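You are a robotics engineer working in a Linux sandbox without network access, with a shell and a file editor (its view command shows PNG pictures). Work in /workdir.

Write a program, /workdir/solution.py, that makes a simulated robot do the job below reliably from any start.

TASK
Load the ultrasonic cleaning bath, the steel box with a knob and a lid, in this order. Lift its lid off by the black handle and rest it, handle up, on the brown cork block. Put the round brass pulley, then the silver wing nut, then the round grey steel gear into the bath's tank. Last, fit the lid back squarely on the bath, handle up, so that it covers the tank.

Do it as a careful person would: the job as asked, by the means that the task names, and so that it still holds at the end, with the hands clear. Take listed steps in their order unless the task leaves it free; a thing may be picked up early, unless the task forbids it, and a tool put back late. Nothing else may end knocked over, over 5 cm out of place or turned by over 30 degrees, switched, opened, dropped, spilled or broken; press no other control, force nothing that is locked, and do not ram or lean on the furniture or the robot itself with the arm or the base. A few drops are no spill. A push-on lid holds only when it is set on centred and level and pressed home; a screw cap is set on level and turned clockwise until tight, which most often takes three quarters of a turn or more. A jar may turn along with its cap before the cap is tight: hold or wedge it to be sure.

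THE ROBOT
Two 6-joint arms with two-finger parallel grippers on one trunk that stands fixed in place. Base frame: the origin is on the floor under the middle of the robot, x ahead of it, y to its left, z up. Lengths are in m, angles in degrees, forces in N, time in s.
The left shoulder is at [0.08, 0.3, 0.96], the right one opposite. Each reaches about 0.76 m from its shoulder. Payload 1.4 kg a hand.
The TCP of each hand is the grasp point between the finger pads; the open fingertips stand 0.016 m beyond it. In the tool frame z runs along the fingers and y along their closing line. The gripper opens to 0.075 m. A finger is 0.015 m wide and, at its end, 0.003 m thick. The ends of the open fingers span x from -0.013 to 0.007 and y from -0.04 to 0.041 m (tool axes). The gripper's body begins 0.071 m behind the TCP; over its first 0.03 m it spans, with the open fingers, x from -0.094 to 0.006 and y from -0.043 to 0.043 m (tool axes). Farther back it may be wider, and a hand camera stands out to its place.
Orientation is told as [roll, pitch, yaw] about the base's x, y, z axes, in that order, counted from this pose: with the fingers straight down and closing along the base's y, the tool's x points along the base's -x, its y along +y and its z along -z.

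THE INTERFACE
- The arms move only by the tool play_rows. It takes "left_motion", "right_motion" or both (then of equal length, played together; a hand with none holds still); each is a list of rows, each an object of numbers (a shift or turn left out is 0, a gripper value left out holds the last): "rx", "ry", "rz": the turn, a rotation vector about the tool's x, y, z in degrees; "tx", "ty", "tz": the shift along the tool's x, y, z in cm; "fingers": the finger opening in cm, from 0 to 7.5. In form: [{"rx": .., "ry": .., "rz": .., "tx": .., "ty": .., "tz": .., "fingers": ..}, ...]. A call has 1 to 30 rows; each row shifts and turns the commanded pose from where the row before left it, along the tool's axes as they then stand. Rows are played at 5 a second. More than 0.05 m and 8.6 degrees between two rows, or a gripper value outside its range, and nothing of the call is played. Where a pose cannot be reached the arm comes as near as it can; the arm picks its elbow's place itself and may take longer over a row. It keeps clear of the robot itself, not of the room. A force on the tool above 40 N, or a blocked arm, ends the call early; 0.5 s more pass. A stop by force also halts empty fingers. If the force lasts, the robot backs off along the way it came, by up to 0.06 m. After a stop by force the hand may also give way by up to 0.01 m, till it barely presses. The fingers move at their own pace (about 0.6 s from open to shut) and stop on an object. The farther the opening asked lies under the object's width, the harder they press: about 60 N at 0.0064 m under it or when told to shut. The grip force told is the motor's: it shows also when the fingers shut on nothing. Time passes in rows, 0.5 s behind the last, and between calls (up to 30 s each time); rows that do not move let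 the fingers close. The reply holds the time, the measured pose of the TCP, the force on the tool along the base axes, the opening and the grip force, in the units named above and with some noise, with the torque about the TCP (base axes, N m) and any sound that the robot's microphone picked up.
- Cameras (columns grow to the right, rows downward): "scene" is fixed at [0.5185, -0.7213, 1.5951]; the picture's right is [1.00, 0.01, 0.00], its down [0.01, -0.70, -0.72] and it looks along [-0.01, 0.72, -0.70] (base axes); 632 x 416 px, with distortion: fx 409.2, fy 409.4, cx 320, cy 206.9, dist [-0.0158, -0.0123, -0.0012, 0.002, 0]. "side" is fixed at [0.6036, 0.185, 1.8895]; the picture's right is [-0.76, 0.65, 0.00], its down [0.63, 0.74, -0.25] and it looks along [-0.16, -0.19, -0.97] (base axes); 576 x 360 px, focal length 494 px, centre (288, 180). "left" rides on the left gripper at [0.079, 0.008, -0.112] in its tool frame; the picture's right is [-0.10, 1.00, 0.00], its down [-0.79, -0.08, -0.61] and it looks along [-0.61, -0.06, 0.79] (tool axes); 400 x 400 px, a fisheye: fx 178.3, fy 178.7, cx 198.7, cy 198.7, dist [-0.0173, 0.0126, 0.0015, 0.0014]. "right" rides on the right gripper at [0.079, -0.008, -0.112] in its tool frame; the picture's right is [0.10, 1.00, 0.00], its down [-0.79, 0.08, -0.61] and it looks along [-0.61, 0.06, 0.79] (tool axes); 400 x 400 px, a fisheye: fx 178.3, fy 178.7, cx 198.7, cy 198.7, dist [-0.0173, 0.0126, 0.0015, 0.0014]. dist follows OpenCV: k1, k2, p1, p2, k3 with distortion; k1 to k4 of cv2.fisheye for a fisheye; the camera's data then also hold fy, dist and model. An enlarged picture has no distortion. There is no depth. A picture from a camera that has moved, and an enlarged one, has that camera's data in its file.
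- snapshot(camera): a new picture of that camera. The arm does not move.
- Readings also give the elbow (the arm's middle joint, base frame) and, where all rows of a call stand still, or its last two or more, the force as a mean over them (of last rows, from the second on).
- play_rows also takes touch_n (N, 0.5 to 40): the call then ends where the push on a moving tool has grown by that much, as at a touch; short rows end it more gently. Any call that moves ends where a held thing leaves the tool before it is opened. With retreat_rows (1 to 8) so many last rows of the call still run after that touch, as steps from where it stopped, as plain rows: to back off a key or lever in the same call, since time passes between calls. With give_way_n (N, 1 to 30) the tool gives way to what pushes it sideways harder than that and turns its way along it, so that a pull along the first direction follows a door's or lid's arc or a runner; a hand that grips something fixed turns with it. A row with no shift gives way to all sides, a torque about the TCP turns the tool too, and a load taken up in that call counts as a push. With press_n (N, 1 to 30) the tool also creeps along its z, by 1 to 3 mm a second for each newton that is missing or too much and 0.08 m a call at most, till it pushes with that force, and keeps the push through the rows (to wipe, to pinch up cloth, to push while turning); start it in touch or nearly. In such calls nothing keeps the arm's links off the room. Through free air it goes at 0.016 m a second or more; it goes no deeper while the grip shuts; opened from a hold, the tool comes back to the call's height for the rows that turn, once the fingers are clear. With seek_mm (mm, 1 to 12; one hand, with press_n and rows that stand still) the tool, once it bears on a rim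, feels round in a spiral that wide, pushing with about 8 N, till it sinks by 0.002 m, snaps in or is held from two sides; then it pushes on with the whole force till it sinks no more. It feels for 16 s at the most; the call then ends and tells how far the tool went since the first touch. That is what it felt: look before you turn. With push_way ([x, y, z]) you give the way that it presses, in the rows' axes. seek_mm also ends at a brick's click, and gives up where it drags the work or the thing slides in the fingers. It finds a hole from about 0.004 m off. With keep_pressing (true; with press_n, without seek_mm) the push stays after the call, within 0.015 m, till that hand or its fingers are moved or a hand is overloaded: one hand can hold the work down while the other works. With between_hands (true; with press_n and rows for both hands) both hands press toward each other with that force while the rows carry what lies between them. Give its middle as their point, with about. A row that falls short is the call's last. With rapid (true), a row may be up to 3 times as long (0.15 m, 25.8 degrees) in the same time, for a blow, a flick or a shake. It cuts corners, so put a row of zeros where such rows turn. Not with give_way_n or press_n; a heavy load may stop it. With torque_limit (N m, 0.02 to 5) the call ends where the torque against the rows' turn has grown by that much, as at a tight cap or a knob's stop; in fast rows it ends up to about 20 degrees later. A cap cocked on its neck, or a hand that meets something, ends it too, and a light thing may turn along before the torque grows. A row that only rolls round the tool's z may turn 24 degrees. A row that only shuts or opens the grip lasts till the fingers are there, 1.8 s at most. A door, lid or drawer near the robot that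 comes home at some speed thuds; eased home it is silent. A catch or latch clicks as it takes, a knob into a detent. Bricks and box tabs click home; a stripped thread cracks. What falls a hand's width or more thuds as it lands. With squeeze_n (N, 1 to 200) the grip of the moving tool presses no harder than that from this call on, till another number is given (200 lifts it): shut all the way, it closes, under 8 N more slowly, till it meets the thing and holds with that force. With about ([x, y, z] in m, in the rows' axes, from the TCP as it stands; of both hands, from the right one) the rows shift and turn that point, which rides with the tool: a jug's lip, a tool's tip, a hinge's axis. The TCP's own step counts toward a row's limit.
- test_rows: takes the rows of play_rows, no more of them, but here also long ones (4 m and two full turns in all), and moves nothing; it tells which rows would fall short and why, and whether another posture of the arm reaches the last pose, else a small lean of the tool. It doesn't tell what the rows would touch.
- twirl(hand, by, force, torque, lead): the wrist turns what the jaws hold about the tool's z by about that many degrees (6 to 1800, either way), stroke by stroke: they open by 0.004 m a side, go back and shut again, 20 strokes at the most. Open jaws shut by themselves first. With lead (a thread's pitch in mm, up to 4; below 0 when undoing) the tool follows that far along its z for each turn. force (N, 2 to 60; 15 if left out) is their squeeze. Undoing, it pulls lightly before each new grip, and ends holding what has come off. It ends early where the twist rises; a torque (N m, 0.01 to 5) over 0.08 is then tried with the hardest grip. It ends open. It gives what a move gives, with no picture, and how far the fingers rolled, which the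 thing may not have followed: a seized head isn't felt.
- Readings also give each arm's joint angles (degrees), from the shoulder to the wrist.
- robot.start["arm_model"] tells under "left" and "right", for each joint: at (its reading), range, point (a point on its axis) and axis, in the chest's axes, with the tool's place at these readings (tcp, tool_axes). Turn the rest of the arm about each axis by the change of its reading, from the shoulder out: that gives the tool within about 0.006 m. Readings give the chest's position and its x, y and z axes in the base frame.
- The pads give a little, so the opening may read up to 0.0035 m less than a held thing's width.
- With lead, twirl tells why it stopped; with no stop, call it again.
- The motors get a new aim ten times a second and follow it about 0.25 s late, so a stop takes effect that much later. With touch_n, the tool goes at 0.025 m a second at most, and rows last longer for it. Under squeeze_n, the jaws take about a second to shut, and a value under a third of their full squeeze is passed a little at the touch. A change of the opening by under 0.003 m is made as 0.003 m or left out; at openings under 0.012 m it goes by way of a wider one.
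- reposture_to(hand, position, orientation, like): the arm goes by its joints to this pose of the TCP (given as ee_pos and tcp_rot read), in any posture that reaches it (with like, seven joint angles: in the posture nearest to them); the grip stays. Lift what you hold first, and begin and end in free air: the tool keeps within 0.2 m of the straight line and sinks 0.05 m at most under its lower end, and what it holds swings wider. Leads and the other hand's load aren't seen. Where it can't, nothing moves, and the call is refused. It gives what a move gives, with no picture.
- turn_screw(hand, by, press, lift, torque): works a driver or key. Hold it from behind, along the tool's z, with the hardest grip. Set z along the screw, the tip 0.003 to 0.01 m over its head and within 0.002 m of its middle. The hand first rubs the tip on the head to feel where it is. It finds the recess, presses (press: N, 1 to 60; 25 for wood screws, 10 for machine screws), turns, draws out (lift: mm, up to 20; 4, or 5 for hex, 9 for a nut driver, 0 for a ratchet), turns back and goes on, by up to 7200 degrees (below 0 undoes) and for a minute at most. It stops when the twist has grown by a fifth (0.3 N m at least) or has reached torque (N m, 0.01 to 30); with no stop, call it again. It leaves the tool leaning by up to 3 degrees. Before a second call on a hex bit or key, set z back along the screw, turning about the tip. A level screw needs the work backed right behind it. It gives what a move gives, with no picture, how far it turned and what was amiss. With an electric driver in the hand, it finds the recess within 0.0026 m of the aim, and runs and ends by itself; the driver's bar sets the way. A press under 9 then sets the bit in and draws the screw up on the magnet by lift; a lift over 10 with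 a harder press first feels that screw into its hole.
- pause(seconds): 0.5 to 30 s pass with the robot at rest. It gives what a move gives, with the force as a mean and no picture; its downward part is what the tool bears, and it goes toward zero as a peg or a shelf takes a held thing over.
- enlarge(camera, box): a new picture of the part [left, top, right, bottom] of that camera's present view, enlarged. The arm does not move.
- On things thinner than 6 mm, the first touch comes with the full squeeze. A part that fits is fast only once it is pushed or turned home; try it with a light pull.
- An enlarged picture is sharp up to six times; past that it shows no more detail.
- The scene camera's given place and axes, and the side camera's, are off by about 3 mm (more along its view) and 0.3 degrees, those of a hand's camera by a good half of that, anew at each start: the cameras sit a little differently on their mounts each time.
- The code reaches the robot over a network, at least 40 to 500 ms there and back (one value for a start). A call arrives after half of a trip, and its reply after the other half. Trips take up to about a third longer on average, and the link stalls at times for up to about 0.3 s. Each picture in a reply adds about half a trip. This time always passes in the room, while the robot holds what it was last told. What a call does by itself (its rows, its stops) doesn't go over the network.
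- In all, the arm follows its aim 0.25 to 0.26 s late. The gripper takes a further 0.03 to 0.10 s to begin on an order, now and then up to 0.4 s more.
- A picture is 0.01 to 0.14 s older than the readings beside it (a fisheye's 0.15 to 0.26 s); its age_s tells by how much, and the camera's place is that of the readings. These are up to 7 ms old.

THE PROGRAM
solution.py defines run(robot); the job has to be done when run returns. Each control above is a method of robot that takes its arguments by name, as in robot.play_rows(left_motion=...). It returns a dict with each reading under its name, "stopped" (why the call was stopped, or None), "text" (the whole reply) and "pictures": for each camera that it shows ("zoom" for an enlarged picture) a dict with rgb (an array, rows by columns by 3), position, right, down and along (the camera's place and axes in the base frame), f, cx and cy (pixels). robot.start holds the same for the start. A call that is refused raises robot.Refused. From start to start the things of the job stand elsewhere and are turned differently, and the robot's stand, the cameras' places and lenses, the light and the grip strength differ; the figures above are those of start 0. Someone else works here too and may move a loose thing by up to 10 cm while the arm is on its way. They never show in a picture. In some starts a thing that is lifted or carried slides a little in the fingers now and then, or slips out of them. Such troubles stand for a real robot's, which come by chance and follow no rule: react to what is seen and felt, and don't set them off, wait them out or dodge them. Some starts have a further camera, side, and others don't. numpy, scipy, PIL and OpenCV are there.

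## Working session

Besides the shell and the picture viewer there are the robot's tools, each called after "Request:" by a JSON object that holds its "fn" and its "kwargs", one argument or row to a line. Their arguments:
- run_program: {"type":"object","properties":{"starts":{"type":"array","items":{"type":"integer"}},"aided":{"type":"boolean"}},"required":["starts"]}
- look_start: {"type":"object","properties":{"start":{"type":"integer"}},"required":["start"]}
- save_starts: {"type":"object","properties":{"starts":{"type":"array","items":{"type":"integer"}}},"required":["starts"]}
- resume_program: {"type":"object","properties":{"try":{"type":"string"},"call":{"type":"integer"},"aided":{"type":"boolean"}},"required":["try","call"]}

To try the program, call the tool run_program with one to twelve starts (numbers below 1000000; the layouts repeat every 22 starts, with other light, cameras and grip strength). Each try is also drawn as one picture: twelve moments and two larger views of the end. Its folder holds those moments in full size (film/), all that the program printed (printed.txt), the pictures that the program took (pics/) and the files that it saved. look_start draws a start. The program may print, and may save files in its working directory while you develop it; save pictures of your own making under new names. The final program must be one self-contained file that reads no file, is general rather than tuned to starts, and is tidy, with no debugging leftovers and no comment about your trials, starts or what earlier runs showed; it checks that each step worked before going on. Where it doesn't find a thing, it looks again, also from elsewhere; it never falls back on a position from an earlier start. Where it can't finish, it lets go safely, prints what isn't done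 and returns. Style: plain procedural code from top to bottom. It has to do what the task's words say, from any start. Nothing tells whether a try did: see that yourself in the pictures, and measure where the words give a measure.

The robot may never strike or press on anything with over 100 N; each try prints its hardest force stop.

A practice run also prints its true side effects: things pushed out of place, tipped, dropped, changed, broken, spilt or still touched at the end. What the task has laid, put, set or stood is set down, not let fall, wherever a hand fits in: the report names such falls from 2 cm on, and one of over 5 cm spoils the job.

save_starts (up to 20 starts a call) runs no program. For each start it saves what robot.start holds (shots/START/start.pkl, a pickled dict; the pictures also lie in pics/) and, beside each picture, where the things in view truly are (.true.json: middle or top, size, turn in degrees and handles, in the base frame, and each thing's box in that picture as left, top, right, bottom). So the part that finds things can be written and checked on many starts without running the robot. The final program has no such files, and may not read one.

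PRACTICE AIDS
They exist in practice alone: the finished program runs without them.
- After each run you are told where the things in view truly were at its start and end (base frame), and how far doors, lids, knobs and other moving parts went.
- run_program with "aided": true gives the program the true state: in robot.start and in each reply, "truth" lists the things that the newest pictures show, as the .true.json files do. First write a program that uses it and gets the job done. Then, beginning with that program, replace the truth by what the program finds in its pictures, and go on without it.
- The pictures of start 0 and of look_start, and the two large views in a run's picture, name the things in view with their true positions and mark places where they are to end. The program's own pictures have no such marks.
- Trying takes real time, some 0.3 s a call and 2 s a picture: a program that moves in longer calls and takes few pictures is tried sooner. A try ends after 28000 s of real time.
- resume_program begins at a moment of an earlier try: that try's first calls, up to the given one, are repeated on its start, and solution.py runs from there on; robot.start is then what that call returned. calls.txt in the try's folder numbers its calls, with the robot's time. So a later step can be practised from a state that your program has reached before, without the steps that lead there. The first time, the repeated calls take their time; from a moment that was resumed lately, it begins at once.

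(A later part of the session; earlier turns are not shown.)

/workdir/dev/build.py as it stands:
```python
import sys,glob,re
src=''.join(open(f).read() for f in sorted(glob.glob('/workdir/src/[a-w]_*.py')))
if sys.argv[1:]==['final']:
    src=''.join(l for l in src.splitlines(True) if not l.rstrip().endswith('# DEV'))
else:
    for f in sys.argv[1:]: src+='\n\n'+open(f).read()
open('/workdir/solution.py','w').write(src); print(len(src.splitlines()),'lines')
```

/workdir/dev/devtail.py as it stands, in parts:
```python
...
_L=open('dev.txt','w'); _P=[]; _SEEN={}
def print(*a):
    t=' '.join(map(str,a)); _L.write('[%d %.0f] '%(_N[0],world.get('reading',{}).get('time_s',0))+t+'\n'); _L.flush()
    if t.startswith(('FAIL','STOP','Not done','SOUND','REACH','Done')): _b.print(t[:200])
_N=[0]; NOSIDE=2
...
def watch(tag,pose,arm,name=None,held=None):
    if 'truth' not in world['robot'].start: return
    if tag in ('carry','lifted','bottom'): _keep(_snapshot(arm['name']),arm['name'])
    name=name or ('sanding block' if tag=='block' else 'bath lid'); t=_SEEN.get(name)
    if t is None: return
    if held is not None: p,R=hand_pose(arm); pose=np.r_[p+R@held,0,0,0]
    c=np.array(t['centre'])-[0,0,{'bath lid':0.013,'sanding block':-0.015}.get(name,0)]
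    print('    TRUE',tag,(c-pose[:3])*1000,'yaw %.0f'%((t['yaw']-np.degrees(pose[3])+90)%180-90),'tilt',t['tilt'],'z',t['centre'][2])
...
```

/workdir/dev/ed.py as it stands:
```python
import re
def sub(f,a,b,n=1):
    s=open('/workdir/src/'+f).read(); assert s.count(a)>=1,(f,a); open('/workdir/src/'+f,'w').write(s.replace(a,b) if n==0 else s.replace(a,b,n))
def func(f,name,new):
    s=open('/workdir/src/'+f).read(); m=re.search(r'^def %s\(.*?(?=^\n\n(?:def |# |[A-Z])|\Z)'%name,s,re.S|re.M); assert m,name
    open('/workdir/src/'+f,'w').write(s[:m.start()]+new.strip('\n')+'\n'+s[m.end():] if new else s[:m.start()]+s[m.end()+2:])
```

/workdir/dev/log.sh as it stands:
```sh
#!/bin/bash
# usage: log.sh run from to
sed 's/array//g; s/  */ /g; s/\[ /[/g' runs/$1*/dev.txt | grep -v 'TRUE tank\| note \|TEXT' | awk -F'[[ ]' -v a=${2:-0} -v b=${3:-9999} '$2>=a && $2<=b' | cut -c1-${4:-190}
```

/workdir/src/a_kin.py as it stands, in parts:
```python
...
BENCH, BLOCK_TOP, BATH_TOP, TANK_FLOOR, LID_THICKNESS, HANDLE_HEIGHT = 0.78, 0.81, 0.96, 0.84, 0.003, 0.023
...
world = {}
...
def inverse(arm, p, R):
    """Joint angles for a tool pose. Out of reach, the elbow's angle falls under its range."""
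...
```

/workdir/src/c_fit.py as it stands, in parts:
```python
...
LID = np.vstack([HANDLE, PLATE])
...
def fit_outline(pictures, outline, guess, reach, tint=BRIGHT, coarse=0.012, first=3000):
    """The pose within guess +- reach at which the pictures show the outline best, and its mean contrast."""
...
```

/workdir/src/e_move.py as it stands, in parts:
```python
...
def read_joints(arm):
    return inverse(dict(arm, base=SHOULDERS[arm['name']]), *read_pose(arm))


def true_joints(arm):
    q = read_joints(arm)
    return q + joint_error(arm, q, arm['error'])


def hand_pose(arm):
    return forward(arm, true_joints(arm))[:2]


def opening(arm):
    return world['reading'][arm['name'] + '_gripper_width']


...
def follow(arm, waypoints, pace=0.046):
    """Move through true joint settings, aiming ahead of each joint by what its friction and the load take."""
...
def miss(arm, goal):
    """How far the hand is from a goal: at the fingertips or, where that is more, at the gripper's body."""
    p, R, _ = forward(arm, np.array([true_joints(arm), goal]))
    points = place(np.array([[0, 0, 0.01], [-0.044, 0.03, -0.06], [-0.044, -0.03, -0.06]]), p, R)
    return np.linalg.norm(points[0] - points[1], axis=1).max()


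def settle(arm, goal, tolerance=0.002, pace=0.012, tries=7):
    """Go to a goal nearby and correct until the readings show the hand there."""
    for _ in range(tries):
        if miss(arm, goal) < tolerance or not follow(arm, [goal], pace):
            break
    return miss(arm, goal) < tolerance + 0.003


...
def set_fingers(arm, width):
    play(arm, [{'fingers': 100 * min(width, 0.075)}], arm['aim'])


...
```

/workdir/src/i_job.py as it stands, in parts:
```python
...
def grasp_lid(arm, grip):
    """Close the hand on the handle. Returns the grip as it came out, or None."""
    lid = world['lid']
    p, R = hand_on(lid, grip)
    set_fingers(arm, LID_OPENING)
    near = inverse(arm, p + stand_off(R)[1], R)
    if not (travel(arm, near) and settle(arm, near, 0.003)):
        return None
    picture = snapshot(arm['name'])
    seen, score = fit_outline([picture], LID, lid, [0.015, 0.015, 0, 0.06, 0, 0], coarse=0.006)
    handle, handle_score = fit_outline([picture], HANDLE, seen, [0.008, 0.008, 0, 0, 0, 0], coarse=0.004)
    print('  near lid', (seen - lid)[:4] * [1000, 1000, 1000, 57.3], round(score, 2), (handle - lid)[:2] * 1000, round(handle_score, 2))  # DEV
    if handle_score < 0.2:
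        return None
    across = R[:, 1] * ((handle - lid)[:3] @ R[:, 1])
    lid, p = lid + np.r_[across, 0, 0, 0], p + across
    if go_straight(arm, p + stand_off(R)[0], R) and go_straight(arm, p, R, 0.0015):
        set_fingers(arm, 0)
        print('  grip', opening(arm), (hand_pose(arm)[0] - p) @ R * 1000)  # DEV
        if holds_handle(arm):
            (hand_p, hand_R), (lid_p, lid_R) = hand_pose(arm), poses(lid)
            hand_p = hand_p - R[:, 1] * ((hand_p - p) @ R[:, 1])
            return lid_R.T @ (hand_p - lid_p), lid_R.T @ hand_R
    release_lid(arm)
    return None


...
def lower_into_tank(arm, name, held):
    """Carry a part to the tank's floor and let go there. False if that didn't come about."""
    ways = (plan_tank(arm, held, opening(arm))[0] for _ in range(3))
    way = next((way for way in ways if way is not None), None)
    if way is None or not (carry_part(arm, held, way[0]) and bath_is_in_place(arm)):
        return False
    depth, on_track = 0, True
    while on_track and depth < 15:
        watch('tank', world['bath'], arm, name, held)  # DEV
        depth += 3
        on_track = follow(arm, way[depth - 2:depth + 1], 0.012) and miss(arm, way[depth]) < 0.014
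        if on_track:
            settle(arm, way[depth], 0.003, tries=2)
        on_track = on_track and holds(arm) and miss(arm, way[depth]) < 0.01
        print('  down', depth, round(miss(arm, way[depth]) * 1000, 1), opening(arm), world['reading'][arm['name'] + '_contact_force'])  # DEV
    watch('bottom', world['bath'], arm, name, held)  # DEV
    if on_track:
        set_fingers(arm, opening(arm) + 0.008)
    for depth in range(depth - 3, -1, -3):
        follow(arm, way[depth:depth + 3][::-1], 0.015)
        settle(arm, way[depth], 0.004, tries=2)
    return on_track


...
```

```bash
cd /workdir; python3 - <<'E'
exec(open('dev/ed.py').read())
sub('i_job.py',"""    if handle_score < 0.2:
        return None
""","""    if handle_score < 0.12 or fit_outline([picture], LID, lid, [0.11, 0.11, 0, 0.6, 0, 0], first=20000)[1] > score + 0.04:
        return None
""")
sub('i_job.py','''"""Close the hand on the handle. Returns the grip as it came out, or None."""''','''"""Close the hand on the handle, unless a last look shows the lid elsewhere. Returns the grip as it came out, or None."""''')
E
python3 dev/build.py dev/devtail.py
```

```text
1398 lines
```

Request:
{"fn": "run_program", "kwargs": {
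  "starts": [8,13,12,15,16,19],
  "aided": true
}}

```text
start 8: the program ran to its end; ended at 598 s after 257 calls; force stops 0; side effects: wing nut was let fall 2 cm into its place; picture: runs/017_start8/film.png
truly, at the start (base frame, m): bath lid middle [0.39, 0.21, 0.976], turned -90.0 degrees; sanding block middle [0.306, 0.438, 0.795], turned 15.0 degrees; brass pulley middle [0.487, -0.007, 0.79], turned -33.0 degrees; wing nut middle [0.271, 0.017, 0.79], turned -103.0 degrees; steel gear middle [0.383, 0.023, 0.789], turned -114.0 degrees; ultrasonic bath middle [0.402, 0.21, 0.87], turned -90.0 degrees; job card middle [0.555, -0.285, 0.781], turned -96.0 degrees; measuring jug middle [0.571, -0.462, 0.845], turned -140.0 degrees; ink pad middle [0.675, -0.335, 0.788], turned -90.0 degrees; digital scale tare button middle [0.559, -0.08, 0.799], slid to -0.0 (shut 0.0, open 0.002); inspection stamp middle [0.67, -0.24, 0.811], turned -67.0 degrees; soap cup middle [0.705, -0.428, 0.815], turned -102.0 degrees; ultrasonic bath timer knob middle [0.306, 0.176, 0.812], turned to 0.0 degrees (shut 0.0, open 270.0); bath plug middle [0.502, 0.056, 0.8], turned -85.0 degrees; digital scale middle [0.645, -0.025, 0.789], turned -90.0 degrees; large screwdriver middle [0.394, 0.793, 0.792], turned -112.0 degrees
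truly, at the end (base frame, m): bath lid middle [0.394, 0.207, 0.976], turned -89.0 degrees; sanding block middle [0.307, 0.438, 0.795], turned 14.0 degrees; brass pulley middle [0.421, 0.294, 0.85], turned 21.0 degrees; wing nut middle [0.447, 0.278, 0.845], turned -75.0 degrees; steel gear middle [0.365, 0.199, 0.849], turned 169.0 degrees; ultrasonic bath middle [0.402, 0.21, 0.87], turned -90.0 degrees; large screwdriver middle [0.394, 0.793, 0.792], turned -112.0 degrees; ultrasonic bath timer knob middle [0.306, 0.176, 0.812], turned to 0.0 degrees (shut 0.0, open 270.0); t-handle key middle [0.445, 0.735, 0.784], turned -35.0 degrees; measuring jug middle [0.571, -0.462, 0.845], turned -140.0 degrees; sheet offcut middle [0.546, 0.655, 0.781], turned -90.0 degrees
truly, parts that move: digital scale tare button slides from 0 (shut) to 2 (open) mm: -0 at the start, -0 to -0 on the way, -0 at the end; ultrasonic bath timer knob turns from 0 (shut) to 270 (open) degrees: 0 at the start, 0 to 0 on the way, 0 at the end; drill lever turns from 0 (shut) to 72 (open) degrees: -0 at the start, -0 to -0 on the way, -0 at the end; ultrasonic bath power button slides from 0 (shut) to 2 (open) mm: -0 at the start, -0 to -0 on the way, -0 at the end; drill switch turns from 0 (shut) to 24 (open) degrees: 0 at the start, 0 to 0 on the way, 0 at the end; drill quill slides from 0 (shut) to 36 (open) mm: -0 at the start, -0 to -0 on the way, -0 at the end; drill chuck turns from 0 (shut) to 360 (open) degrees: 0 at the start, 0 to 0 on the way, 0 at the end; table clamp screw turns from 0 (shut) to 360 (open) degrees: 0 at the start, 0 to 0 on the way, 0 at the end
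Done.

start 13: the program ran to its end; ended at 623 s after 277 calls; force stops 0; side effects: none; picture: runs/017_start13/film.png
truly, at the start (base frame, m): bath lid middle [0.59, 0.01, 0.976], turned -90.0 degrees; sanding block middle [0.569, 0.275, 0.795], turned 155.0 degrees; brass pulley middle [0.7, -0.286, 0.79], turned 17.0 degrees; wing nut middle [0.476, -0.247, 0.79], turned -72.0 degrees; steel gear middle [0.536, -0.275, 0.789], turned 178.0 degrees; ultrasonic bath middle [0.602, 0.01, 0.87], turned -90.0 degrees; ultrasonic bath power button middle [0.512, -0.085, 0.806], slid to -0.0 (shut 0.0, open 0.002); ultrasonic bath timer knob middle [0.506, -0.024, 0.812], turned to 0.0 degrees (shut 0.0, open 270.0); large screwdriver middle [0.594, 0.593, 0.792], turned -112.0 degrees; bath plug middle [0.702, -0.144, 0.8], turned -85.0 degrees; t-handle key middle [0.645, 0.535, 0.784], turned -35.0 degrees; digital scale tare button middle [0.759, -0.28, 0.799], slid to -0.0 (shut 0.0, open 0.002); sheet offcut middle [0.746, 0.455, 0.781], turned -90.0 degrees; small screwdriver middle [0.589, 0.656, 0.786], turned -128.0 degrees; aluminium bar middle [0.795, 0.289, 0.791], turned 87.0 degrees; black lever middle [0.655, 0.602, 0.787], turned -162.0 degrees
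truly, at the end (base frame, m): bath lid middle [0.596, 0.009, 0.976], turned -89.0 degrees; sanding block middle [0.569, 0.275, 0.795], turned 155.0 degrees; brass pulley middle [0.632, 0.085, 0.85], turned 75.0 degrees; wing nut middle [0.643, 0.042, 0.845], turned 125.0 degrees; steel gear middle [0.627, 0.085, 0.87], turned -112.0 degrees; ultrasonic bath middle [0.602, 0.01, 0.87], turned -90.0 degrees; feed handwheel middle [0.512, 0.73, 0.815], turned to 0.0 degrees (shut 0.0, open 360.0)
truly, parts that move: ultrasonic bath power button slides from 0 (shut) to 2 (open) mm: -0 at the start, -0 to -0 on the way, -0 at the end; ultrasonic bath timer knob turns from 0 (shut) to 270 (open) degrees: 0 at the start, 0 to 0 on the way, 0 at the end; digital scale tare button slides from 0 (shut) to 2 (open) mm: -0 at the start, -0 to -0 on the way, -0 at the end; feed handwheel turns from 0 (shut) to 360 (open) degrees: 0 at the start, 0 to 0 on the way, 0 at the end; tailstock handwheel turns from 0 (shut) to 360 (open) degrees: -0 at the start, -0 to -0 on the way, -0 at the end; drill lever turns from 0 (shut) to 72 (open) degrees: -0 at the start, -0 to -0 on the way, -0 at the end; drill switch turns from 0 (shut) to 24 (open) degrees: 0 at the start, 0 to 0 on the way, 0 at the end; drill quill slides from 0 (shut) to 36 (open) mm: -0 at the start, -0 to -0 on the way, -0 at the end
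Done.

start 12: the program ran to its end; ended at 670 s after 283 calls; force stops 0; side effects: none; picture: runs/017_start12/film.png
truly, at the start (base frame, m): bath lid middle [0.54, 0.01, 0.976], turned -90.0 degrees; sanding block middle [0.473, 0.219, 0.795], turned -39.0 degrees; brass pulley middle [0.583, -0.264, 0.79], turned 66.0 degrees; wing nut middle [0.441, -0.308, 0.79], turned -9.0 degrees; steel gear middle [0.534, -0.335, 0.789], turned -158.0 degrees; ultrasonic bath middle [0.552, 0.01, 0.87], turned -90.0 degrees; ultrasonic bath power button middle [0.462, -0.085, 0.806], slid to -0.0 (shut 0.0, open 0.002); ultrasonic bath timer knob middle [0.456, -0.024, 0.812], turned to 0.0 degrees (shut 0.0, open 270.0); bath plug middle [0.652, -0.144, 0.8], turned -85.0 degrees; large screwdriver middle [0.544, 0.593, 0.792], turned -112.0 degrees; digital scale tare button middle [0.709, -0.28, 0.799], slid to -0.0 (shut 0.0, open 0.002); t-handle key middle [0.595, 0.535, 0.784], turned -35.0 degrees; bath cord middle [0.646, -0.095, 0.794]; sheet offcut middle [0.696, 0.455, 0.781], turned -90.0 degrees; aluminium bar middle [0.745, 0.289, 0.791], turned 87.0 degrees; brass bar middle [0.745, 0.246, 0.791], turned 86.0 degrees
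truly, at the end (base frame, m): bath lid middle [0.543, 0.008, 0.976], turned -90.0 degrees; sanding block middle [0.473, 0.219, 0.795], turned -39.0 degrees; brass pulley middle [0.572, 0.1, 0.85], turned 135.0 degrees; steel gear middle [0.587, 0.066, 0.855], turned -79.0 degrees; ultrasonic bath middle [0.552, 0.01, 0.87], turned -90.0 degrees; large screwdriver middle [0.544, 0.593, 0.792], turned -112.0 degrees; small screwdriver middle [0.539, 0.656, 0.786], turned -128.0 degrees
truly, parts that move: ultrasonic bath power button slides from 0 (shut) to 2 (open) mm: -0 at the start, -0 to -0 on the way, -0 at the end; ultrasonic bath timer knob turns from 0 (shut) to 270 (open) degrees: 0 at the start, 0 to 0 on the way, 0 at the end; digital scale tare button slides from 0 (shut) to 2 (open) mm: -0 at the start, -0 to -0 on the way, -0 at the end; feed handwheel turns from 0 (shut) to 360 (open) degrees: 0 at the start, 0 to 0 on the way, 0 at the end; tailstock handwheel turns from 0 (shut) to 360 (open) degrees: -0 at the start, -0 to -0 on the way, -0 at the end; drill lever turns from 0 (shut) to 72 (open) degrees: -0 at the start, -0 to -0 on the way, -0 at the end; drill switch turns from 0 (shut) to 24 (open) degrees: 0 at the start, 0 to 0 on the way, 0 at the end; table clamp screw turns from 0 (shut) to 360 (open) degrees: 0 at the start, 0 to 0 on the way, 0 at the end
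Done.

start 15: the program ran to its end; ended at 609 s after 296 calls; force stops 0; side effects: none; picture: runs/017_start15/film.png
truly, at the start (base frame, m): bath lid middle [0.54, -0.04, 0.976], turned -90.0 degrees; sanding block middle [0.523, 0.247, 0.795], turned -93.0 degrees; brass pulley middle [0.64, -0.375, 0.79], turned -101.0 degrees; wing nut middle [0.424, -0.199, 0.79], turned -96.0 degrees; steel gear middle [0.459, -0.352, 0.789], turned -177.0 degrees; ultrasonic bath middle [0.552, -0.04, 0.87], turned -90.0 degrees; ultrasonic bath power button middle [0.462, -0.135, 0.806], slid to -0.0 (shut 0.0, open 0.002); ultrasonic bath timer knob middle [0.456, -0.074, 0.812], turned to 0.0 degrees (shut 0.0, open 270.0); large screwdriver middle [0.544, 0.543, 0.792], turned -112.0 degrees; bath plug middle [0.652, -0.194, 0.8], turned -85.0 degrees; t-handle key middle [0.595, 0.485, 0.784], turned -35.0 degrees; bath cord middle [0.646, -0.145, 0.794]; digital scale tare button middle [0.709, -0.33, 0.799], slid to -0.0 (shut 0.0, open 0.002); sheet offcut middle [0.696, 0.405, 0.781], turned -90.0 degrees; small screwdriver middle [0.539, 0.606, 0.786], turned -128.0 degrees; black lever middle [0.605, 0.552, 0.787], turned -162.0 degrees
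truly, at the end (base frame, m): bath lid middle [0.543, -0.038, 0.976], turned -90.0 degrees; sanding block middle [0.524, 0.247, 0.795], turned -93.0 degrees; brass pulley middle [0.557, 0.045, 0.85], turned -2.0 degrees; ultrasonic bath middle [0.552, -0.04, 0.87], turned -90.0 degrees; feed handwheel middle [0.462, 0.68, 0.815], turned to 0.0 degrees (shut 0.0, open 360.0); tailstock handwheel middle [0.526, 0.662, 0.883], turned to -0.0 degrees (shut 0.0, open 360.0); cross slide handwheel middle [0.384, 0.803, 0.827], turned to -0.0 degrees (shut 0.0, open 360.0); large screwdriver middle [0.544, 0.543, 0.792], turned -112.0 degrees; small screwdriver middle [0.539, 0.606, 0.786], turned -128.0 degrees; cross slide middle [0.472, 0.793, 0.849], slid to -0.0 (shut -0.022, open 0.009)
truly, parts that move: ultrasonic bath power button slides from 0 (shut) to 2 (open) mm: -0 at the start, -0 to -0 on the way, -0 at the end; ultrasonic bath timer knob turns from 0 (shut) to 270 (open) degrees: 0 at the start, 0 to 0 on the way, 0 at the end; digital scale tare button slides from 0 (shut) to 2 (open) mm: -0 at the start, -0 to -0 on the way, -0 at the end; feed handwheel turns from 0 (shut) to 360 (open) degrees: 0 at the start, 0 to 0 on the way, 0 at the end; tailstock handwheel turns from 0 (shut) to 360 (open) degrees: -0 at the start, -0 to -0 on the way, -0 at the end; cross slide handwheel turns from 0 (shut) to 360 (open) degrees: -0 at the start, -0 to -0 on the way, -0 at the end; cross slide slides from -22 (shut) to 9 (open) mm: -0 at the start, -0 to -0 on the way, -0 at the end; drill lever turns from 0 (shut) to 72 (open) degrees: -0 at the start, -0 to -0 on the way, -0 at the end
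Done.

start 16: the program ran to its end; ended at 630 s after 267 calls; force stops 0; side effects: none; picture: runs/017_start16/film.png
truly, at the start (base frame, m): bath lid middle [0.54, -0.09, 0.976], turned -90.0 degrees; sanding block middle [0.457, 0.199, 0.795], turned 16.0 degrees; brass pulley middle [0.621, -0.494, 0.79], turned -59.0 degrees; wing nut middle [0.505, -0.285, 0.79], turned -71.0 degrees; steel gear middle [0.53, -0.442, 0.789], turned -16.0 degrees; ultrasonic bath middle [0.552, -0.09, 0.87], turned -90.0 degrees; ultrasonic bath power button middle [0.462, -0.185, 0.806], slid to -0.0 (shut 0.0, open 0.002); ultrasonic bath timer knob middle [0.456, -0.124, 0.812], turned to 0.0 degrees (shut 0.0, open 270.0); large screwdriver middle [0.544, 0.493, 0.792], turned -112.0 degrees; bath plug middle [0.652, -0.244, 0.8], turned -85.0 degrees; t-handle key middle [0.595, 0.435, 0.784], turned -35.0 degrees; bath cord middle [0.646, -0.195, 0.794]; small screwdriver middle [0.539, 0.556, 0.786], turned -128.0 degrees; black lever middle [0.605, 0.502, 0.787], turned -162.0 degrees; sheet offcut middle [0.696, 0.355, 0.781], turned -90.0 degrees; digital scale tare button middle [0.709, -0.38, 0.799], slid to -0.0 (shut 0.0, open 0.002)
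truly, at the end (base frame, m): bath lid middle [0.542, -0.092, 0.976], turned -90.0 degrees; sanding block middle [0.457, 0.199, 0.795], turned 16.0 degrees; brass pulley middle [0.562, -0.063, 0.85], turned -126.0 degrees; steel gear middle [0.553, -0.023, 0.849], turned -85.0 degrees; ultrasonic bath middle [0.552, -0.09, 0.87], turned -90.0 degrees; feed handwheel middle [0.462, 0.63, 0.815], turned to 0.0 degrees (shut 0.0, open 360.0); cross slide handwheel middle [0.384, 0.753, 0.827], turned to -0.0 degrees (shut 0.0, open 360.0); tailstock handwheel middle [0.526, 0.612, 0.883], turned to -0.0 degrees (shut 0.0, open 360.0); cross slide middle [0.472, 0.743, 0.849], slid to -0.0 (shut -0.022, open 0.009); large screwdriver middle [0.544, 0.493, 0.792], turned -112.0 degrees; small screwdriver middle [0.539, 0.556, 0.786], turned -128.0 degrees; lathe carriage middle [0.466, 0.753, 0.825], slid to 0.0 (shut -0.066, open 0.018); half-turned bar middle [0.526, 0.777, 0.885], turned 86.0 degrees
truly, parts that move: ultrasonic bath power button slides from 0 (shut) to 2 (open) mm: -0 at the start, -0 to -0 on the way, -0 at the end; ultrasonic bath timer knob turns from 0 (shut) to 270 (open) degrees: 0 at the start, 0 to 0 on the way, 0 at the end; digital scale tare button slides from 0 (shut) to 2 (open) mm: -0 at the start, -0 to -0 on the way, -0 at the end; feed handwheel turns from 0 (shut) to 360 (open) degrees: 0 at the start, 0 to 0 on the way, 0 at the end; tailstock handwheel turns from 0 (shut) to 360 (open) degrees: -0 at the start, -0 to -0 on the way, -0 at the end; cross slide slides from -22 (shut) to 9 (open) mm: -0 at the start, -0 to -0 on the way, -0 at the end; lathe carriage slides from -66 (shut) to 18 (open) mm: 0 at the start, 0 to 0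 on the way, 0 at the end; drill lever turns from 0 (shut) to 72 (open) degrees: -0 at the start, -0 to -0 on the way, -0 at the end
Done.

start 19: the program ran to its end; ended at 861 s after 368 calls; force stops 0; side effects: none; picture: runs/017_start19/film.png
truly, at the start (base frame, m): bath lid middle [0.571, -0.018, 0.976], turned -87.0 degrees; sanding block middle [0.511, 0.286, 0.795], turned 11.0 degrees; brass pulley middle [0.576, -0.337, 0.79], turned -118.0 degrees; wing nut middle [0.479, -0.208, 0.79], turned 44.0 degrees; steel gear middle [0.574, -0.397, 0.789], turned -75.0 degrees; ultrasonic bath middle [0.583, -0.017, 0.87], turned -87.0 degrees; ultrasonic bath power button middle [0.498, -0.116, 0.806], slid to -0.0 (shut 0.0, open 0.002); ultrasonic bath timer knob middle [0.488, -0.056, 0.812], turned to 0.0 degrees (shut 0.0, open 270.0); large screwdriver middle [0.594, 0.543, 0.792], turned -112.0 degrees; bath plug middle [0.701, -0.2, 0.8], turned -93.0 degrees; t-handle key middle [0.645, 0.485, 0.784], turned -35.0 degrees; bath cord middle [0.678, -0.121, 0.807]; small screwdriver middle [0.589, 0.606, 0.786], turned -128.0 degrees; digital scale tare button middle [0.759, -0.33, 0.799], slid to -0.0 (shut 0.0, open 0.002); black lever middle [0.655, 0.552, 0.787], turned -162.0 degrees; sheet offcut middle [0.746, 0.405, 0.781], turned -90.0 degrees
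truly, at the end (base frame, m): bath lid middle [0.576, -0.014, 0.976], turned -87.0 degrees; sanding block middle [0.511, 0.286, 0.795], turned 11.0 degrees; brass pulley middle [0.595, 0.07, 0.85], turned 26.0 degrees; steel gear middle [0.616, -0.095, 0.849], turned 23.0 degrees; ultrasonic bath middle [0.583, -0.017, 0.87], turned -87.0 degrees; feed handwheel middle [0.512, 0.68, 0.815], turned to 0.0 degrees (shut 0.0, open 360.0); tailstock handwheel middle [0.576, 0.662, 0.883], turned to -0.0 degrees (shut 0.0, open 360.0); cross slide handwheel middle [0.434, 0.803, 0.827], turned to -0.0 degrees (shut 0.0, open 360.0); large screwdriver middle [0.594, 0.543, 0.792], turned -112.0 degrees
truly, parts that move: ultrasonic bath power button slides from 0 (shut) to 2 (open) mm: -0 at the start, -0 to -0 on the way, -0 at the end; ultrasonic bath timer knob turns from 0 (shut) to 270 (open) degrees: 0 at the start, 0 to 0 on the way, 0 at the end; digital scale tare button slides from 0 (shut) to 2 (open) mm: -0 at the start, -0 to -0 on the way, -0 at the end; feed handwheel turns from 0 (shut) to 360 (open) degrees: 0 at the start, 0 to 0 on the way, 0 at the end; tailstock handwheel turns from 0 (shut) to 360 (open) degrees: -0 at the start, -0 to -0 on the way, -0 at the end; cross slide handwheel turns from 0 (shut) to 360 (open) degrees: -0 at the start, -0 to -0 on the way, -0 at the end; drill lever turns from 0 (shut) to 72 (open) degrees: -0 at the start, -0 to -0 on the way, -0 at the end; drill switch turns from 0 (shut) to 24 (open) degrees: 0 at the start, 0 to 0 on the way, 0 at the end
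Done.
```

```bash
cd /workdir; for s in 8 13 12 15 16 19; do echo "== $s"; sed 's/array//g; s/  */ /g; s/\[ /[/g' runs/017_start$s/dev.txt | grep 'TRUE in\|seat\|TRUE bottom\|tank plan\|STOP\|newcomer\|shared\|no side' | cut -c1-170; done
```

```text
== 8
no side
[53 123] tank plan left [13.3 13.3 13.2 13.2] [180.5 -2.6 -7.3] [18.2 2.8 5.7] [85. 44. 26. 13. 12. 12.] 12.1 0.191
[53 123] tank plan right [10.4 5.1 2.9 0.1] [170.6 -5.4 54.7] [-79.9 12. 15.7] [28. 16. 11. 11. 11. 11.] 10.6 0.188
[71 172] tank plan right [10.5 4.4 2.3 -0. ] [169.5 -7.2 54.8] [-79.5 14.9 15.8] [37. 16. 11. 11. 11. 11.] 10.6 0.186
[93 232] tank plan right [9.9 5.2 2.9 -0.4] [167.6 -6.8 54.7] [-79.5 16.8 16.1] [33. 18. 11. 10. 10. 10.] 10.1 0.194
[104 261] TRUE bottom [-3.4 -2. -0.1] yaw 13 tilt 36 z 0.868
[119 290] newcomer 937.0 2106
[119 290] TRUE in [4.6 -2.8 2. ] yaw 21 tilt 0 z 0.85
[144 339] tank plan right [5.8 5.5 3.1 0.5] [158.7 -11.7 55.4] [-74.2 32. 22. ] [66. 34. 13. 11. 10. 10.] 10.0 0.193
[161 380] TRUE bottom [-3.9 -2.5 0.4] yaw 75 tilt 29 z 0.873
[173 405] newcomer 306.0 341
[173 405] TRUE in [3.4 -12.3 -3. ] yaw -75 tilt 114 z 0.845
[197 454] tank plan right [5.7 3.1 2.5 -0.1] [90.2 26. 7. ] [13.1 -31.5 17.3] [59. 34. 16. 10. 7. 7.] 6.8 0.17
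[208 483] TRUE bottom [-1.3 0.2 -2.2] yaw -9 tilt 40 z 0.867
[221 512] newcomer 959.0 2655
[221 512] TRUE in [3.1 -0.2 1. ] yaw -11 tilt 0 z 0.849
[257 597] seat [1.2 -1. 0. -0.1] 0.49
== 13
no side
[63 144] tank plan left [7.6 -2.1 -2.2 -4.3] [17.3 12.7 56.3] [73.2 26.9 17.6] [36. 23. 9. 10. 9. 9.] 8.6 0.179
[63 144] tank plan right [8.2 -1.8 -4.2 -3.1] [164. -13.5 55.6] [-73.9 26.8 15.8] [48. 23. 9. 9. 8. 8.] 8.4 0.194
[81 193] tank plan right [2.2 -8.2 -10.5 -8.3] [161.5 -12.4 60.5] [-72.8 26.6 28.8] [40. 18. 12. 9. 9. 9.] 8.9 0.188
[106 244] tank plan right [4. -4.2 -5.3 -9.5] [160.1 -12. 60. ] [-72.1 28.7 24.1] [43. 25. 14. 8. 8. 8.] 8.200000000000001 0.191
[122 283] TRUE bottom [1.8 -6.8 2. ] yaw 75 tilt 20 z 0.877
[138 318] newcomer 857.0 1686
[138 318] TRUE in [-1.2 -13.2 2. ] yaw 75 tilt 0 z 0.85
[164 369] tank plan right [-0.3 -2.2 -5. -5.7] [156.4 -12.3 59.1] [-69.5 33.6 29.4] [36. 26. 13. 10. 9. 8.] 8.5 0.187
[176 403] TRUE bottom [1.7 -11.4 -1.3] yaw 84 tilt 57 z 0.88
[190 430] newcomer 619.0 826
[190 430] TRUE in [4.7 -6.8 -3. ] yaw -55 tilt 114 z 0.845
[215 476] tank plan right [-1.7 -9. -12.7 -12.2] [160.7 -11.2 59.8] [-73.8 24.8 30.3] [29. 19. 11. 8. 8. 8.] 7.5 0.186
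[226 509] TRUE bottom [1.2 -10.6 -0.5] yaw 81 tilt 51 z 0.88
[243 542] newcomer 520.0 1293
[243 542] TRUE in [11.3 4.5 22. ] yaw 68 tilt 0 z 0.87
[277 623] seat [3.6 -1.3 0. -0.2] 0.32
== 12
no side
[55 138] tank plan left [11.2 10.7 10.1 8.2] [183.4 3.2 52.3] [-81.5 -5.3 10.5] [78. 36. 11. 11. 11. 11.] 10.6 0.195
[55 138] tank plan right [11.1 11. 10.4 7.6] [-4.5 -2.8 52.7] [81.5 -6.5 11.1] [80. 38. 11. 11. 11. 11.] 10.7 0.195
[74 188] tank plan right [10.7 7.3 4.7 3. ] [-8.1 -7. 54.2] [80.3 -12.7 14.3] [71. 32. 11. 11. 11. 11.] 10.6 0.183
[94 231] tank plan right [10.1 8.3 5.6 5.4] [-11.7 -5.6 54.2] [81.7 -14.5 15.9] [58. 27. 11. 10. 10. 10.] 10.200000000000001 0.192
[110 270] TRUE bottom [8.8 6.5 -1.3] yaw -37 tilt 32 z 0.866
[127 306] newcomer 819.0 1168
[127 306] TRUE in [8.4 2.1 2. ] yaw -46 tilt 0 z 0.85
[147 355] tank plan right [8.3 7.6 7.2 5.9] [-0.4 -25.9 2.7] [-78.3 -31.8 18.8] [72. 41. 19. 13. 10. 10.] 8.8 0.164
[158 387] TRUE bottom [7.5 8.2 -1.1] yaw 87 tilt 28 z 0.867
[171 412] newcomer 327.0 504
[171 412] TRUE in [7.1 14.6 2. ] yaw 85 tilt 0 z 0.85
[193 454] tank plan right [5.2 5.8 3.1 0.9] [-19.6 -10.6 55.2] [70.5 -24.9 15.9] [55. 29. 10. 8. 8. 8.] 7.5 0.188
[207 492] TRUE bottom [11.6 9.5 1.1] yaw -75 tilt 45 z 0.873
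[221 522] newcomer 944.0 1884
[221 522] TRUE in [7.9 6.1 8. ] yaw -79 tilt 23 z 0.856
[260 619] seat [6.6 -6.5 0. 0.4] 0.51
[283 669] seat [-0.2 -2.2 0. 0.2] 0.51
== 15
[65 131] tank plan left [9.9 3.2 -0.1 0.3] [11.8 8.7 55.1] [78.1 17.8 16. ] [43. 17. 11. 10. 10. 10.] 10.1 0.171
[65 131] tank plan right [11.2 10.9 11.6 10.8] [178.9 -11.2 8. ] [73.5 13.5 15.3] [86. 52. 29. 14. 12. 11.] 11.2 0.195
[84 172] tank plan right [11.2 10.8 11.1 10.9] [175.3 -2.2 52.5] [-81.3 6.5 10.5] [68. 31. 11. 11. 11. 11.] 10.7 0.183
[108 224] tank plan right [11.7 11.4 10.8 10.4] [179.5 -2.9 52.9] [-80.6 3.5 11.2] [70. 32. 12. 11. 11. 11.] 11.2 0.183
[118 250] TRUE bottom [3.7 -0.7 -2.6] yaw -6 tilt 18 z 0.861
[128 269] newcomer 951.0 1407
[128 269] TRUE in [5.6 -0.2 2. ] yaw -2 tilt 0 z 0.85
[164 343] tank plan right [12.4 12.7 11.1 10.6] [180.6 -16.9 -1.1] [75.4 21.9 11.6] [78. 42. 21. 15. 12. 12.] 12.200000000000001 0.179
[177 372] TRUE bottom [2.5 -0.8 -1.6] yaw 87 tilt 20 z 0.859
[188 392] newcomer 276.0 398
[188 392] TRUE in [2.9 2.7 2. ] yaw -87 tilt 0 z 0.85
[210 428] tank plan right [9.6 8.4 7.5 7.5] [0. 6.9 -16.7] [-23.1 5.4 5.9] [54. 31. 16. 9. 9. 9.] 8.4 0.195
[226 463] TRUE bottom [4.8 -1.3 -2.5] yaw -32 tilt 29 z 0.857
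[237 489] newcomer 956.0 1560
[237 489] TRUE in [5.2 -0.8 1. ] yaw -34 tilt 0 z 0.849
[274 567] seat [4.8 -6.4 0. 0.5] 0.43
[296 609] seat [0.3 1.8 0. 0.4] 0.41
== 16
no side
[55 137] tank plan left [5.2 -3. -3.1 -3.4] [16.1 14.2 57.7] [73.4 27.1 20.5] [43. 14. 9. 8. 8. 8.] 7.8 0.193
[55 137] tank plan right [13.2 13. 12.5 11.5] [-1.4 4.4 -12.7] [-39.1 5. 6.3] [86. 46. 23. 12. 12. 12.] 12.1 0.195
[73 186] tank plan right [13. 12.8 12.3 11.5] [-1.5 2.9 -16.7] [-35.1 3.8 6.3] [47. 34. 14. 12. 12. 12.] 12.0 0.185
[94 235] tank plan right [13.2 13.3 12.6 11.6] [-1.2 6.1 -7.8] [-18.9 7.3 5.3] [57. 38. 20. 12. 12. 12.] 12.0 0.193
[109 272] TRUE bottom [-1.2 1.2 -1.6] yaw 47 tilt 47 z 0.859
[121 297] newcomer 957.0 1522
[121 297] TRUE in [-4. 1.7 2. ] yaw 54 tilt 0 z 0.85
[140 331] tank plan right [13. 13.1 12.3 10.2] [179.8 -9.4 1.3] [74.9 12.3 8.4] [72. 38. 25. 15. 13. 12.] 12.200000000000001 0.18
[151 364] TRUE bottom [-3.8 5.9 -0.1] yaw 72 tilt 13 z 0.858
[164 396] newcomer 384.0 559
[164 396] TRUE in [-4.6 5. 2. ] yaw 77 tilt 0 z 0.85
[183 432] tank plan right [10.1 10.2 9.9 10.1] [-0.8 1.4 -24.2] [-70.6 1.9 11.8] [60. 30. 11. 11. 10. 10.] 10.1 0.193
[195 466] TRUE bottom [-1.5 1.4 -2.8] yaw -83 tilt 34 z 0.86
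[205 486] newcomer 960.0 2208
[205 486] TRUE in [-3.4 2.4 1. ] yaw -85 tilt 0 z 0.849
[241 573] seat [4.3 -7.6 0. 0.9] 0.37
[267 629] seat [-1.5 -1.3 0. 0.2] 0.39
== 19
[123 270] tank plan left [10.5 5.8 1. 0.6] [189.9 8.1 54.9] [-79.7 -15.5 16. ] [80. 36. 11. 11. 11. 11.] 10.6 0.192
[123 270] tank plan right [10.5 8.1 9.3 9.4] [-10.5 -7.5 54.8] [79.3 -16.2 15.8] [55. 24. 11. 11. 11. 11.] 10.4 0.165
[143 321] tank plan right [10.6 9.5 9.6 8.3] [-11.2 -6.5 54.8] [79.1 -15.4 16. ] [38. 17. 11. 11. 11. 11.] 10.7 0.195
[178 404] tank plan right [10.5 9.4 9.6 8.8] [-9.7 -6.4 54.4] [81.9 -13.4 16.1] [63. 28. 11. 11. 11. 11.] 10.6 0.194
[192 443] TRUE bottom [2.7 3.5 -4.5] yaw 21 tilt 32 z 0.86
[208 478] newcomer 952.0 1597
[208 478] TRUE in [2.3 -2.6 2. ] yaw 26 tilt 0 z 0.85
[231 528] tank plan right [11.5 10.6 11.3 9.2] [179. 24.1 -7. ] [13. -30.6 14.6] [91. 50. 18. 14. 11. 11.] 10.5 0.184
[242 561] TRUE bottom [0.1 4. -0.6] yaw -65 tilt 51 z 0.862
[257 597] newcomer 523.0 1069
[257 597] TRUE in [2.7 -1.2 -3. ] yaw -33 tilt 114 z 0.845
[286 655] tank plan right [8.1 4.8 4. 3. ] [-2.4 -22.6 5. ] [-79.4 -25.6 16.2] [79. 46. 22. 10. 8. 8.] 7.9 0.193
[298 693] TRUE bottom [0.1 4.5 -2.3] yaw 26 tilt 27 z 0.862
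[308 715] newcomer 961.0 2142
[308 715] TRUE in [0.4 -0.2 1. ] yaw 23 tilt 0 z 0.849
[340 799] seat [8.9 -5.2 0. -0.1] 0.36
[368 860] seat [2.3 3.5 0. 0.2] 0.42
```

```bash
cd /workdir; dev/log.sh 017_start19 0 178 150 | grep -v 'TRUE carry\|  *carry\|pick plan'
```

```text
[2 0] closed {'scene': 0.38, 'side': 0.5}
[5 12] TRUE closed [0.9 -1.5 0. ] yaw -0 tilt 0 z 0.976
[23 57] calib left 436 0.39 [9.2 6.5 11.3 0.8] [-0.8 0.4 0.7 1.6 -0.6 4. ]
[25 57] block guesses [(([593.6, 456.5]), 0.21), (([510., 286.]), 0.57)]
[27 66] block [501.6 288.1 810. 10.6] 0.54 [0.74, 0.76, 0.85]
[27 66] TRUE block [9.4 -2.1 0. ] yaw 0 tilt 0 z 0.795
[27 66] lid plan left 12.0 [16.7 48.7 4.3] [0.6 -0.6]
[34 85] near lid [0.5 1.6 0. 0.3] 0.29 [0.4 6. ] 0.43
[46 108] grip 0.0074 [1.4 -1.5 -0.5]
[70 154] touch True 0.015 [2.3 -1.7 -1.3] [5.9, -2.6, 4.9]
[81 177] lid [573.4 -17.2 963. 94.2] 0.42 [-0.1 -0.6 6.2 0.4 -4.8 -2.1] 0.51
[81 177] TRUE found [0.7 -2.2 -6.2] yaw -1 tilt 0 z 0.976
[83 177] block guesses [(([593.8, 457. ]), 0.22), (([509.9, 285.8]), 0.56)]
[85 185] block [503.3 289. 810. 11.9] 0.53 [0.75, 0.77, 0.84]
[85 185] TRUE block [7.7 -3. 0. ] yaw -1 tilt 0 z 0.795
[85 185] lid plan left 17.6 [16.7 48.7 3.7] [-0.1 -0.2]
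[89 195] near lid [-0.8 11.8 0. -0.4] 0.24 [-0.5 14.2] 0.39
[101 218] grip 0.007 [0.5 -1.8 0.6]
[113 245] touch True 0.02 [4.1 -0.4 -2.7] [-2.6, -0.6, 5.4]
[120 259] lid [515.4 289.6 813. 98.1] 0.54 [0.3 -0.5 -4.2 -0. 0.5 1.5] 0.59
[120 259] TRUE found [7.6 -3.6 -0. ] yaw -1 tilt 0 z 0.826
[123 270] rim [12. -1.6 0. -0.4] 0.6
[123 270] tank plan left [10.5 5.8 1. 0.6] [189.9 8.1 54.9] [-79.7 -15.5 16. ] [80. 36. 11. 11. 11. 11.] 10.6 0.192
[123 270] tank plan right [10.5 8.1 9.3 9.4] [-10.5 -7.5 54.8] [79.3 -16.2 15.8] [55. 24. 11. 11. 11. 11.] 10.4 0.165
[125 270] brass pulley
[143 321] calib right 847 0.43 [2.5 -3.1 5.8 0.4] [0.4 -0.3 -0.1 0.8 -0.7 -1.3]
[143 321] tank plan right [10.6 9.5 9.6 8.3] [-11.2 -6.5 54.8] [79.1 -15.4 16. ] [38. 17. 11. 11. 11. 11.] 10.7 0.195
[153 352] rim [-0.3 0.3 0. 0.4] 0.37
[157 360] close brass pulley [(([576.2, -335.3, 788. , 76.2]), ([37., 36.]), 997, 0.63, 0.8, 0.6)]
[162 374] near [(([3.3, -5.9]), 1436)]
[162 374] TRUE near [-0.2 -1.7 2. ] yaw -14 tilt 0 z 0.79
[162 374] crossed [0.9 -2.2 4.2]
[173 395] touch True 0.02 [0.8 0.1 -4.1] [1.7, 1.2, 5.3]
[175 400] grip 0.0324 58.3 [0.6 -0.5 4.1] [-2.5 -0. 10. ]
[178 404] TRUE lifted [0.2 1.2 -5.3] yaw 59 tilt 0 z 0.832
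[178 404] tank plan right [10.5 9.4 9.6 8.8] [-9.7 -6.4 54.4] [81.9 -13.4 16.1] [63. 28. 11. 11. 11. 11.] 10.6 0.194
```

```bash
cd /workdir; dev/log.sh 017_start19 46 113 150; sed -n 46,72p runs/017_start19/calls.txt | cut -c1-200
```

```text
[46 108] grip 0.0074 [1.4 -1.5 -0.5]
[54 126] carry 0.0074 13.2
[55 126] TRUE carry [-0.1 -1.5 13. ] yaw -0 tilt 1 z 1.021
[60 136] carry 0.0074 1.0
[61 136] TRUE carry [0. -1.6 1. ] yaw -0 tilt 0 z 1.009
[63 141] carry 0.0074 2.5
[64 141] TRUE carry [-0.1 -1.5 1. ] yaw -0 tilt 0 z 1.009
[67 147] carry 0.0074 2.5
[68 147] TRUE carry [0.9 -1.5 2. ] yaw -0 tilt 0 z 0.99
[70 154] touch True 0.015 [2.3 -1.7 -1.3] [5.9, -2.6, 4.9]
[81 177] lid [573.4 -17.2 963. 94.2] 0.42 [-0.1 -0.6 6.2 0.4 -4.8 -2.1] 0.51
[81 177] TRUE found [0.7 -2.2 -6.2] yaw -1 tilt 0 z 0.976
[83 177] block guesses [(([593.8, 457. ]), 0.22), (([509.9, 285.8]), 0.56)]
[85 185] block [503.3 289. 810. 11.9] 0.53 [0.75, 0.77, 0.84]
[85 185] TRUE block [7.7 -3. 0. ] yaw -1 tilt 0 z 0.795
[85 185] lid plan left 17.6 [16.7 48.7 3.7] [-0.1 -0.2]
[89 195] near lid [-0.8 11.8 0. -0.4] 0.24 [-0.5 14.2] 0.39
[101 218] grip 0.007 [0.5 -1.8 0.6]
[103 223] carry 0.007 2.7
[104 223] TRUE carry [0.7 -3.2 -10. ] yaw -2 tilt 5 z 0.998
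[106 231] carry 0.007 1.0
[107 231] TRUE carry [5.7 -1.7 -8. ] yaw -1 tilt 5 z 1.0
[109 237] carry 0.007 1.8
[110 237] TRUE carry [11.7 -1.7 -7. ] yaw -1 tilt 5 z 0.831
[113 245] touch True 0.02 [4.1 -0.4 -2.7] [-2.6, -0.6, 5.4]
46 108.4 s play_rows
47 110.5 s play_rows
48 112.9 s play_rows
49 114.6 s play_rows
50 116.5 s play_rows
51 119.0 s play_rows
52 121.2 s play_rows
53 123.3 s play_rows
54 125.7 s play_rows
55 126.1 s snapshot
56 128.5 s play_rows
57 130.6 s play_rows
58 132.5 s play_rows
59 134.4 s play_rows
60 136.2 s play_rows
61 136.6 s snapshot
62 138.5 s play_rows
63 140.6 s play_rows
64 141.0 s snapshot
65 143.2 s play_rows
66 145.1 s play_rows
67 147.0 s play_rows
68 147.4 s snapshot
69 150.3 s play_rows
70 153.7 s play_rows
71 156.1 s play_rows
72 157.4 s play_rows
```

```bash
cd /workdir; python3 - <<'E'
exec(open('dev/ed.py').read())
sub('e_move.py',"""        if miss(arm, goal) < tolerance or not follow(arm, [goal], pace):
            break
""","""        _L.write('S %s %d %d %s\\n' % (arm['name'], _N[0], _, ' '.join('%.3f' % v for v in np.r_[miss(arm, goal) * 1000, np.degrees(true_joints(arm) - goal), arm['heading'], np.degrees(arm['aim'] - read_joints(arm)), np.degrees(goal)])))  # DEV
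        if miss(arm, goal) < tolerance or not follow(arm, [goal], pace):
            break
""")
sub('i_job.py',"""    if on_track:
        set_fingers(arm, opening(arm) + 0.008)
""","""    if on_track:
        p, R = hand_pose(arm)
        follow(arm, [inverse(arm, p - np.clip((p + R @ held)[2] - TANK_FLOOR - 0.014, 0, 0.008) * Z, R)], 0.005)
        print('  crept', (hand_pose(arm)[0] - p) * 1000, world['reading'][arm['name'] + '_contact_force'])  # DEV
        watch('bottom', world['bath'], arm, name, held)  # DEV
        set_fingers(arm, opening(arm) + 0.008)
""")
sub('i_job.py',"""    watch('bottom', world['bath'], arm, name, held)  # DEV
    if on_track:""","""    if on_track:""")
E
sed -i "s/grep -v 'TRUE tank/grep -v '^S \\\\|TRUE tank/" dev/log.sh; cat dev/log.sh; python3 dev/build.py dev/devtail.py
```

```text
#!/bin/bash
# usage: log.sh run from to
sed 's/array//g; s/  */ /g; s/\[ /[/g' runs/$1*/dev.txt | grep -v '^S \|TRUE tank\| note \|TEXT' | awk -F'[[ ]' -v a=${2:-0} -v b=${3:-9999} '$2>=a && $2<=b' | cut -c1-${4:-190}
1402 lines
```

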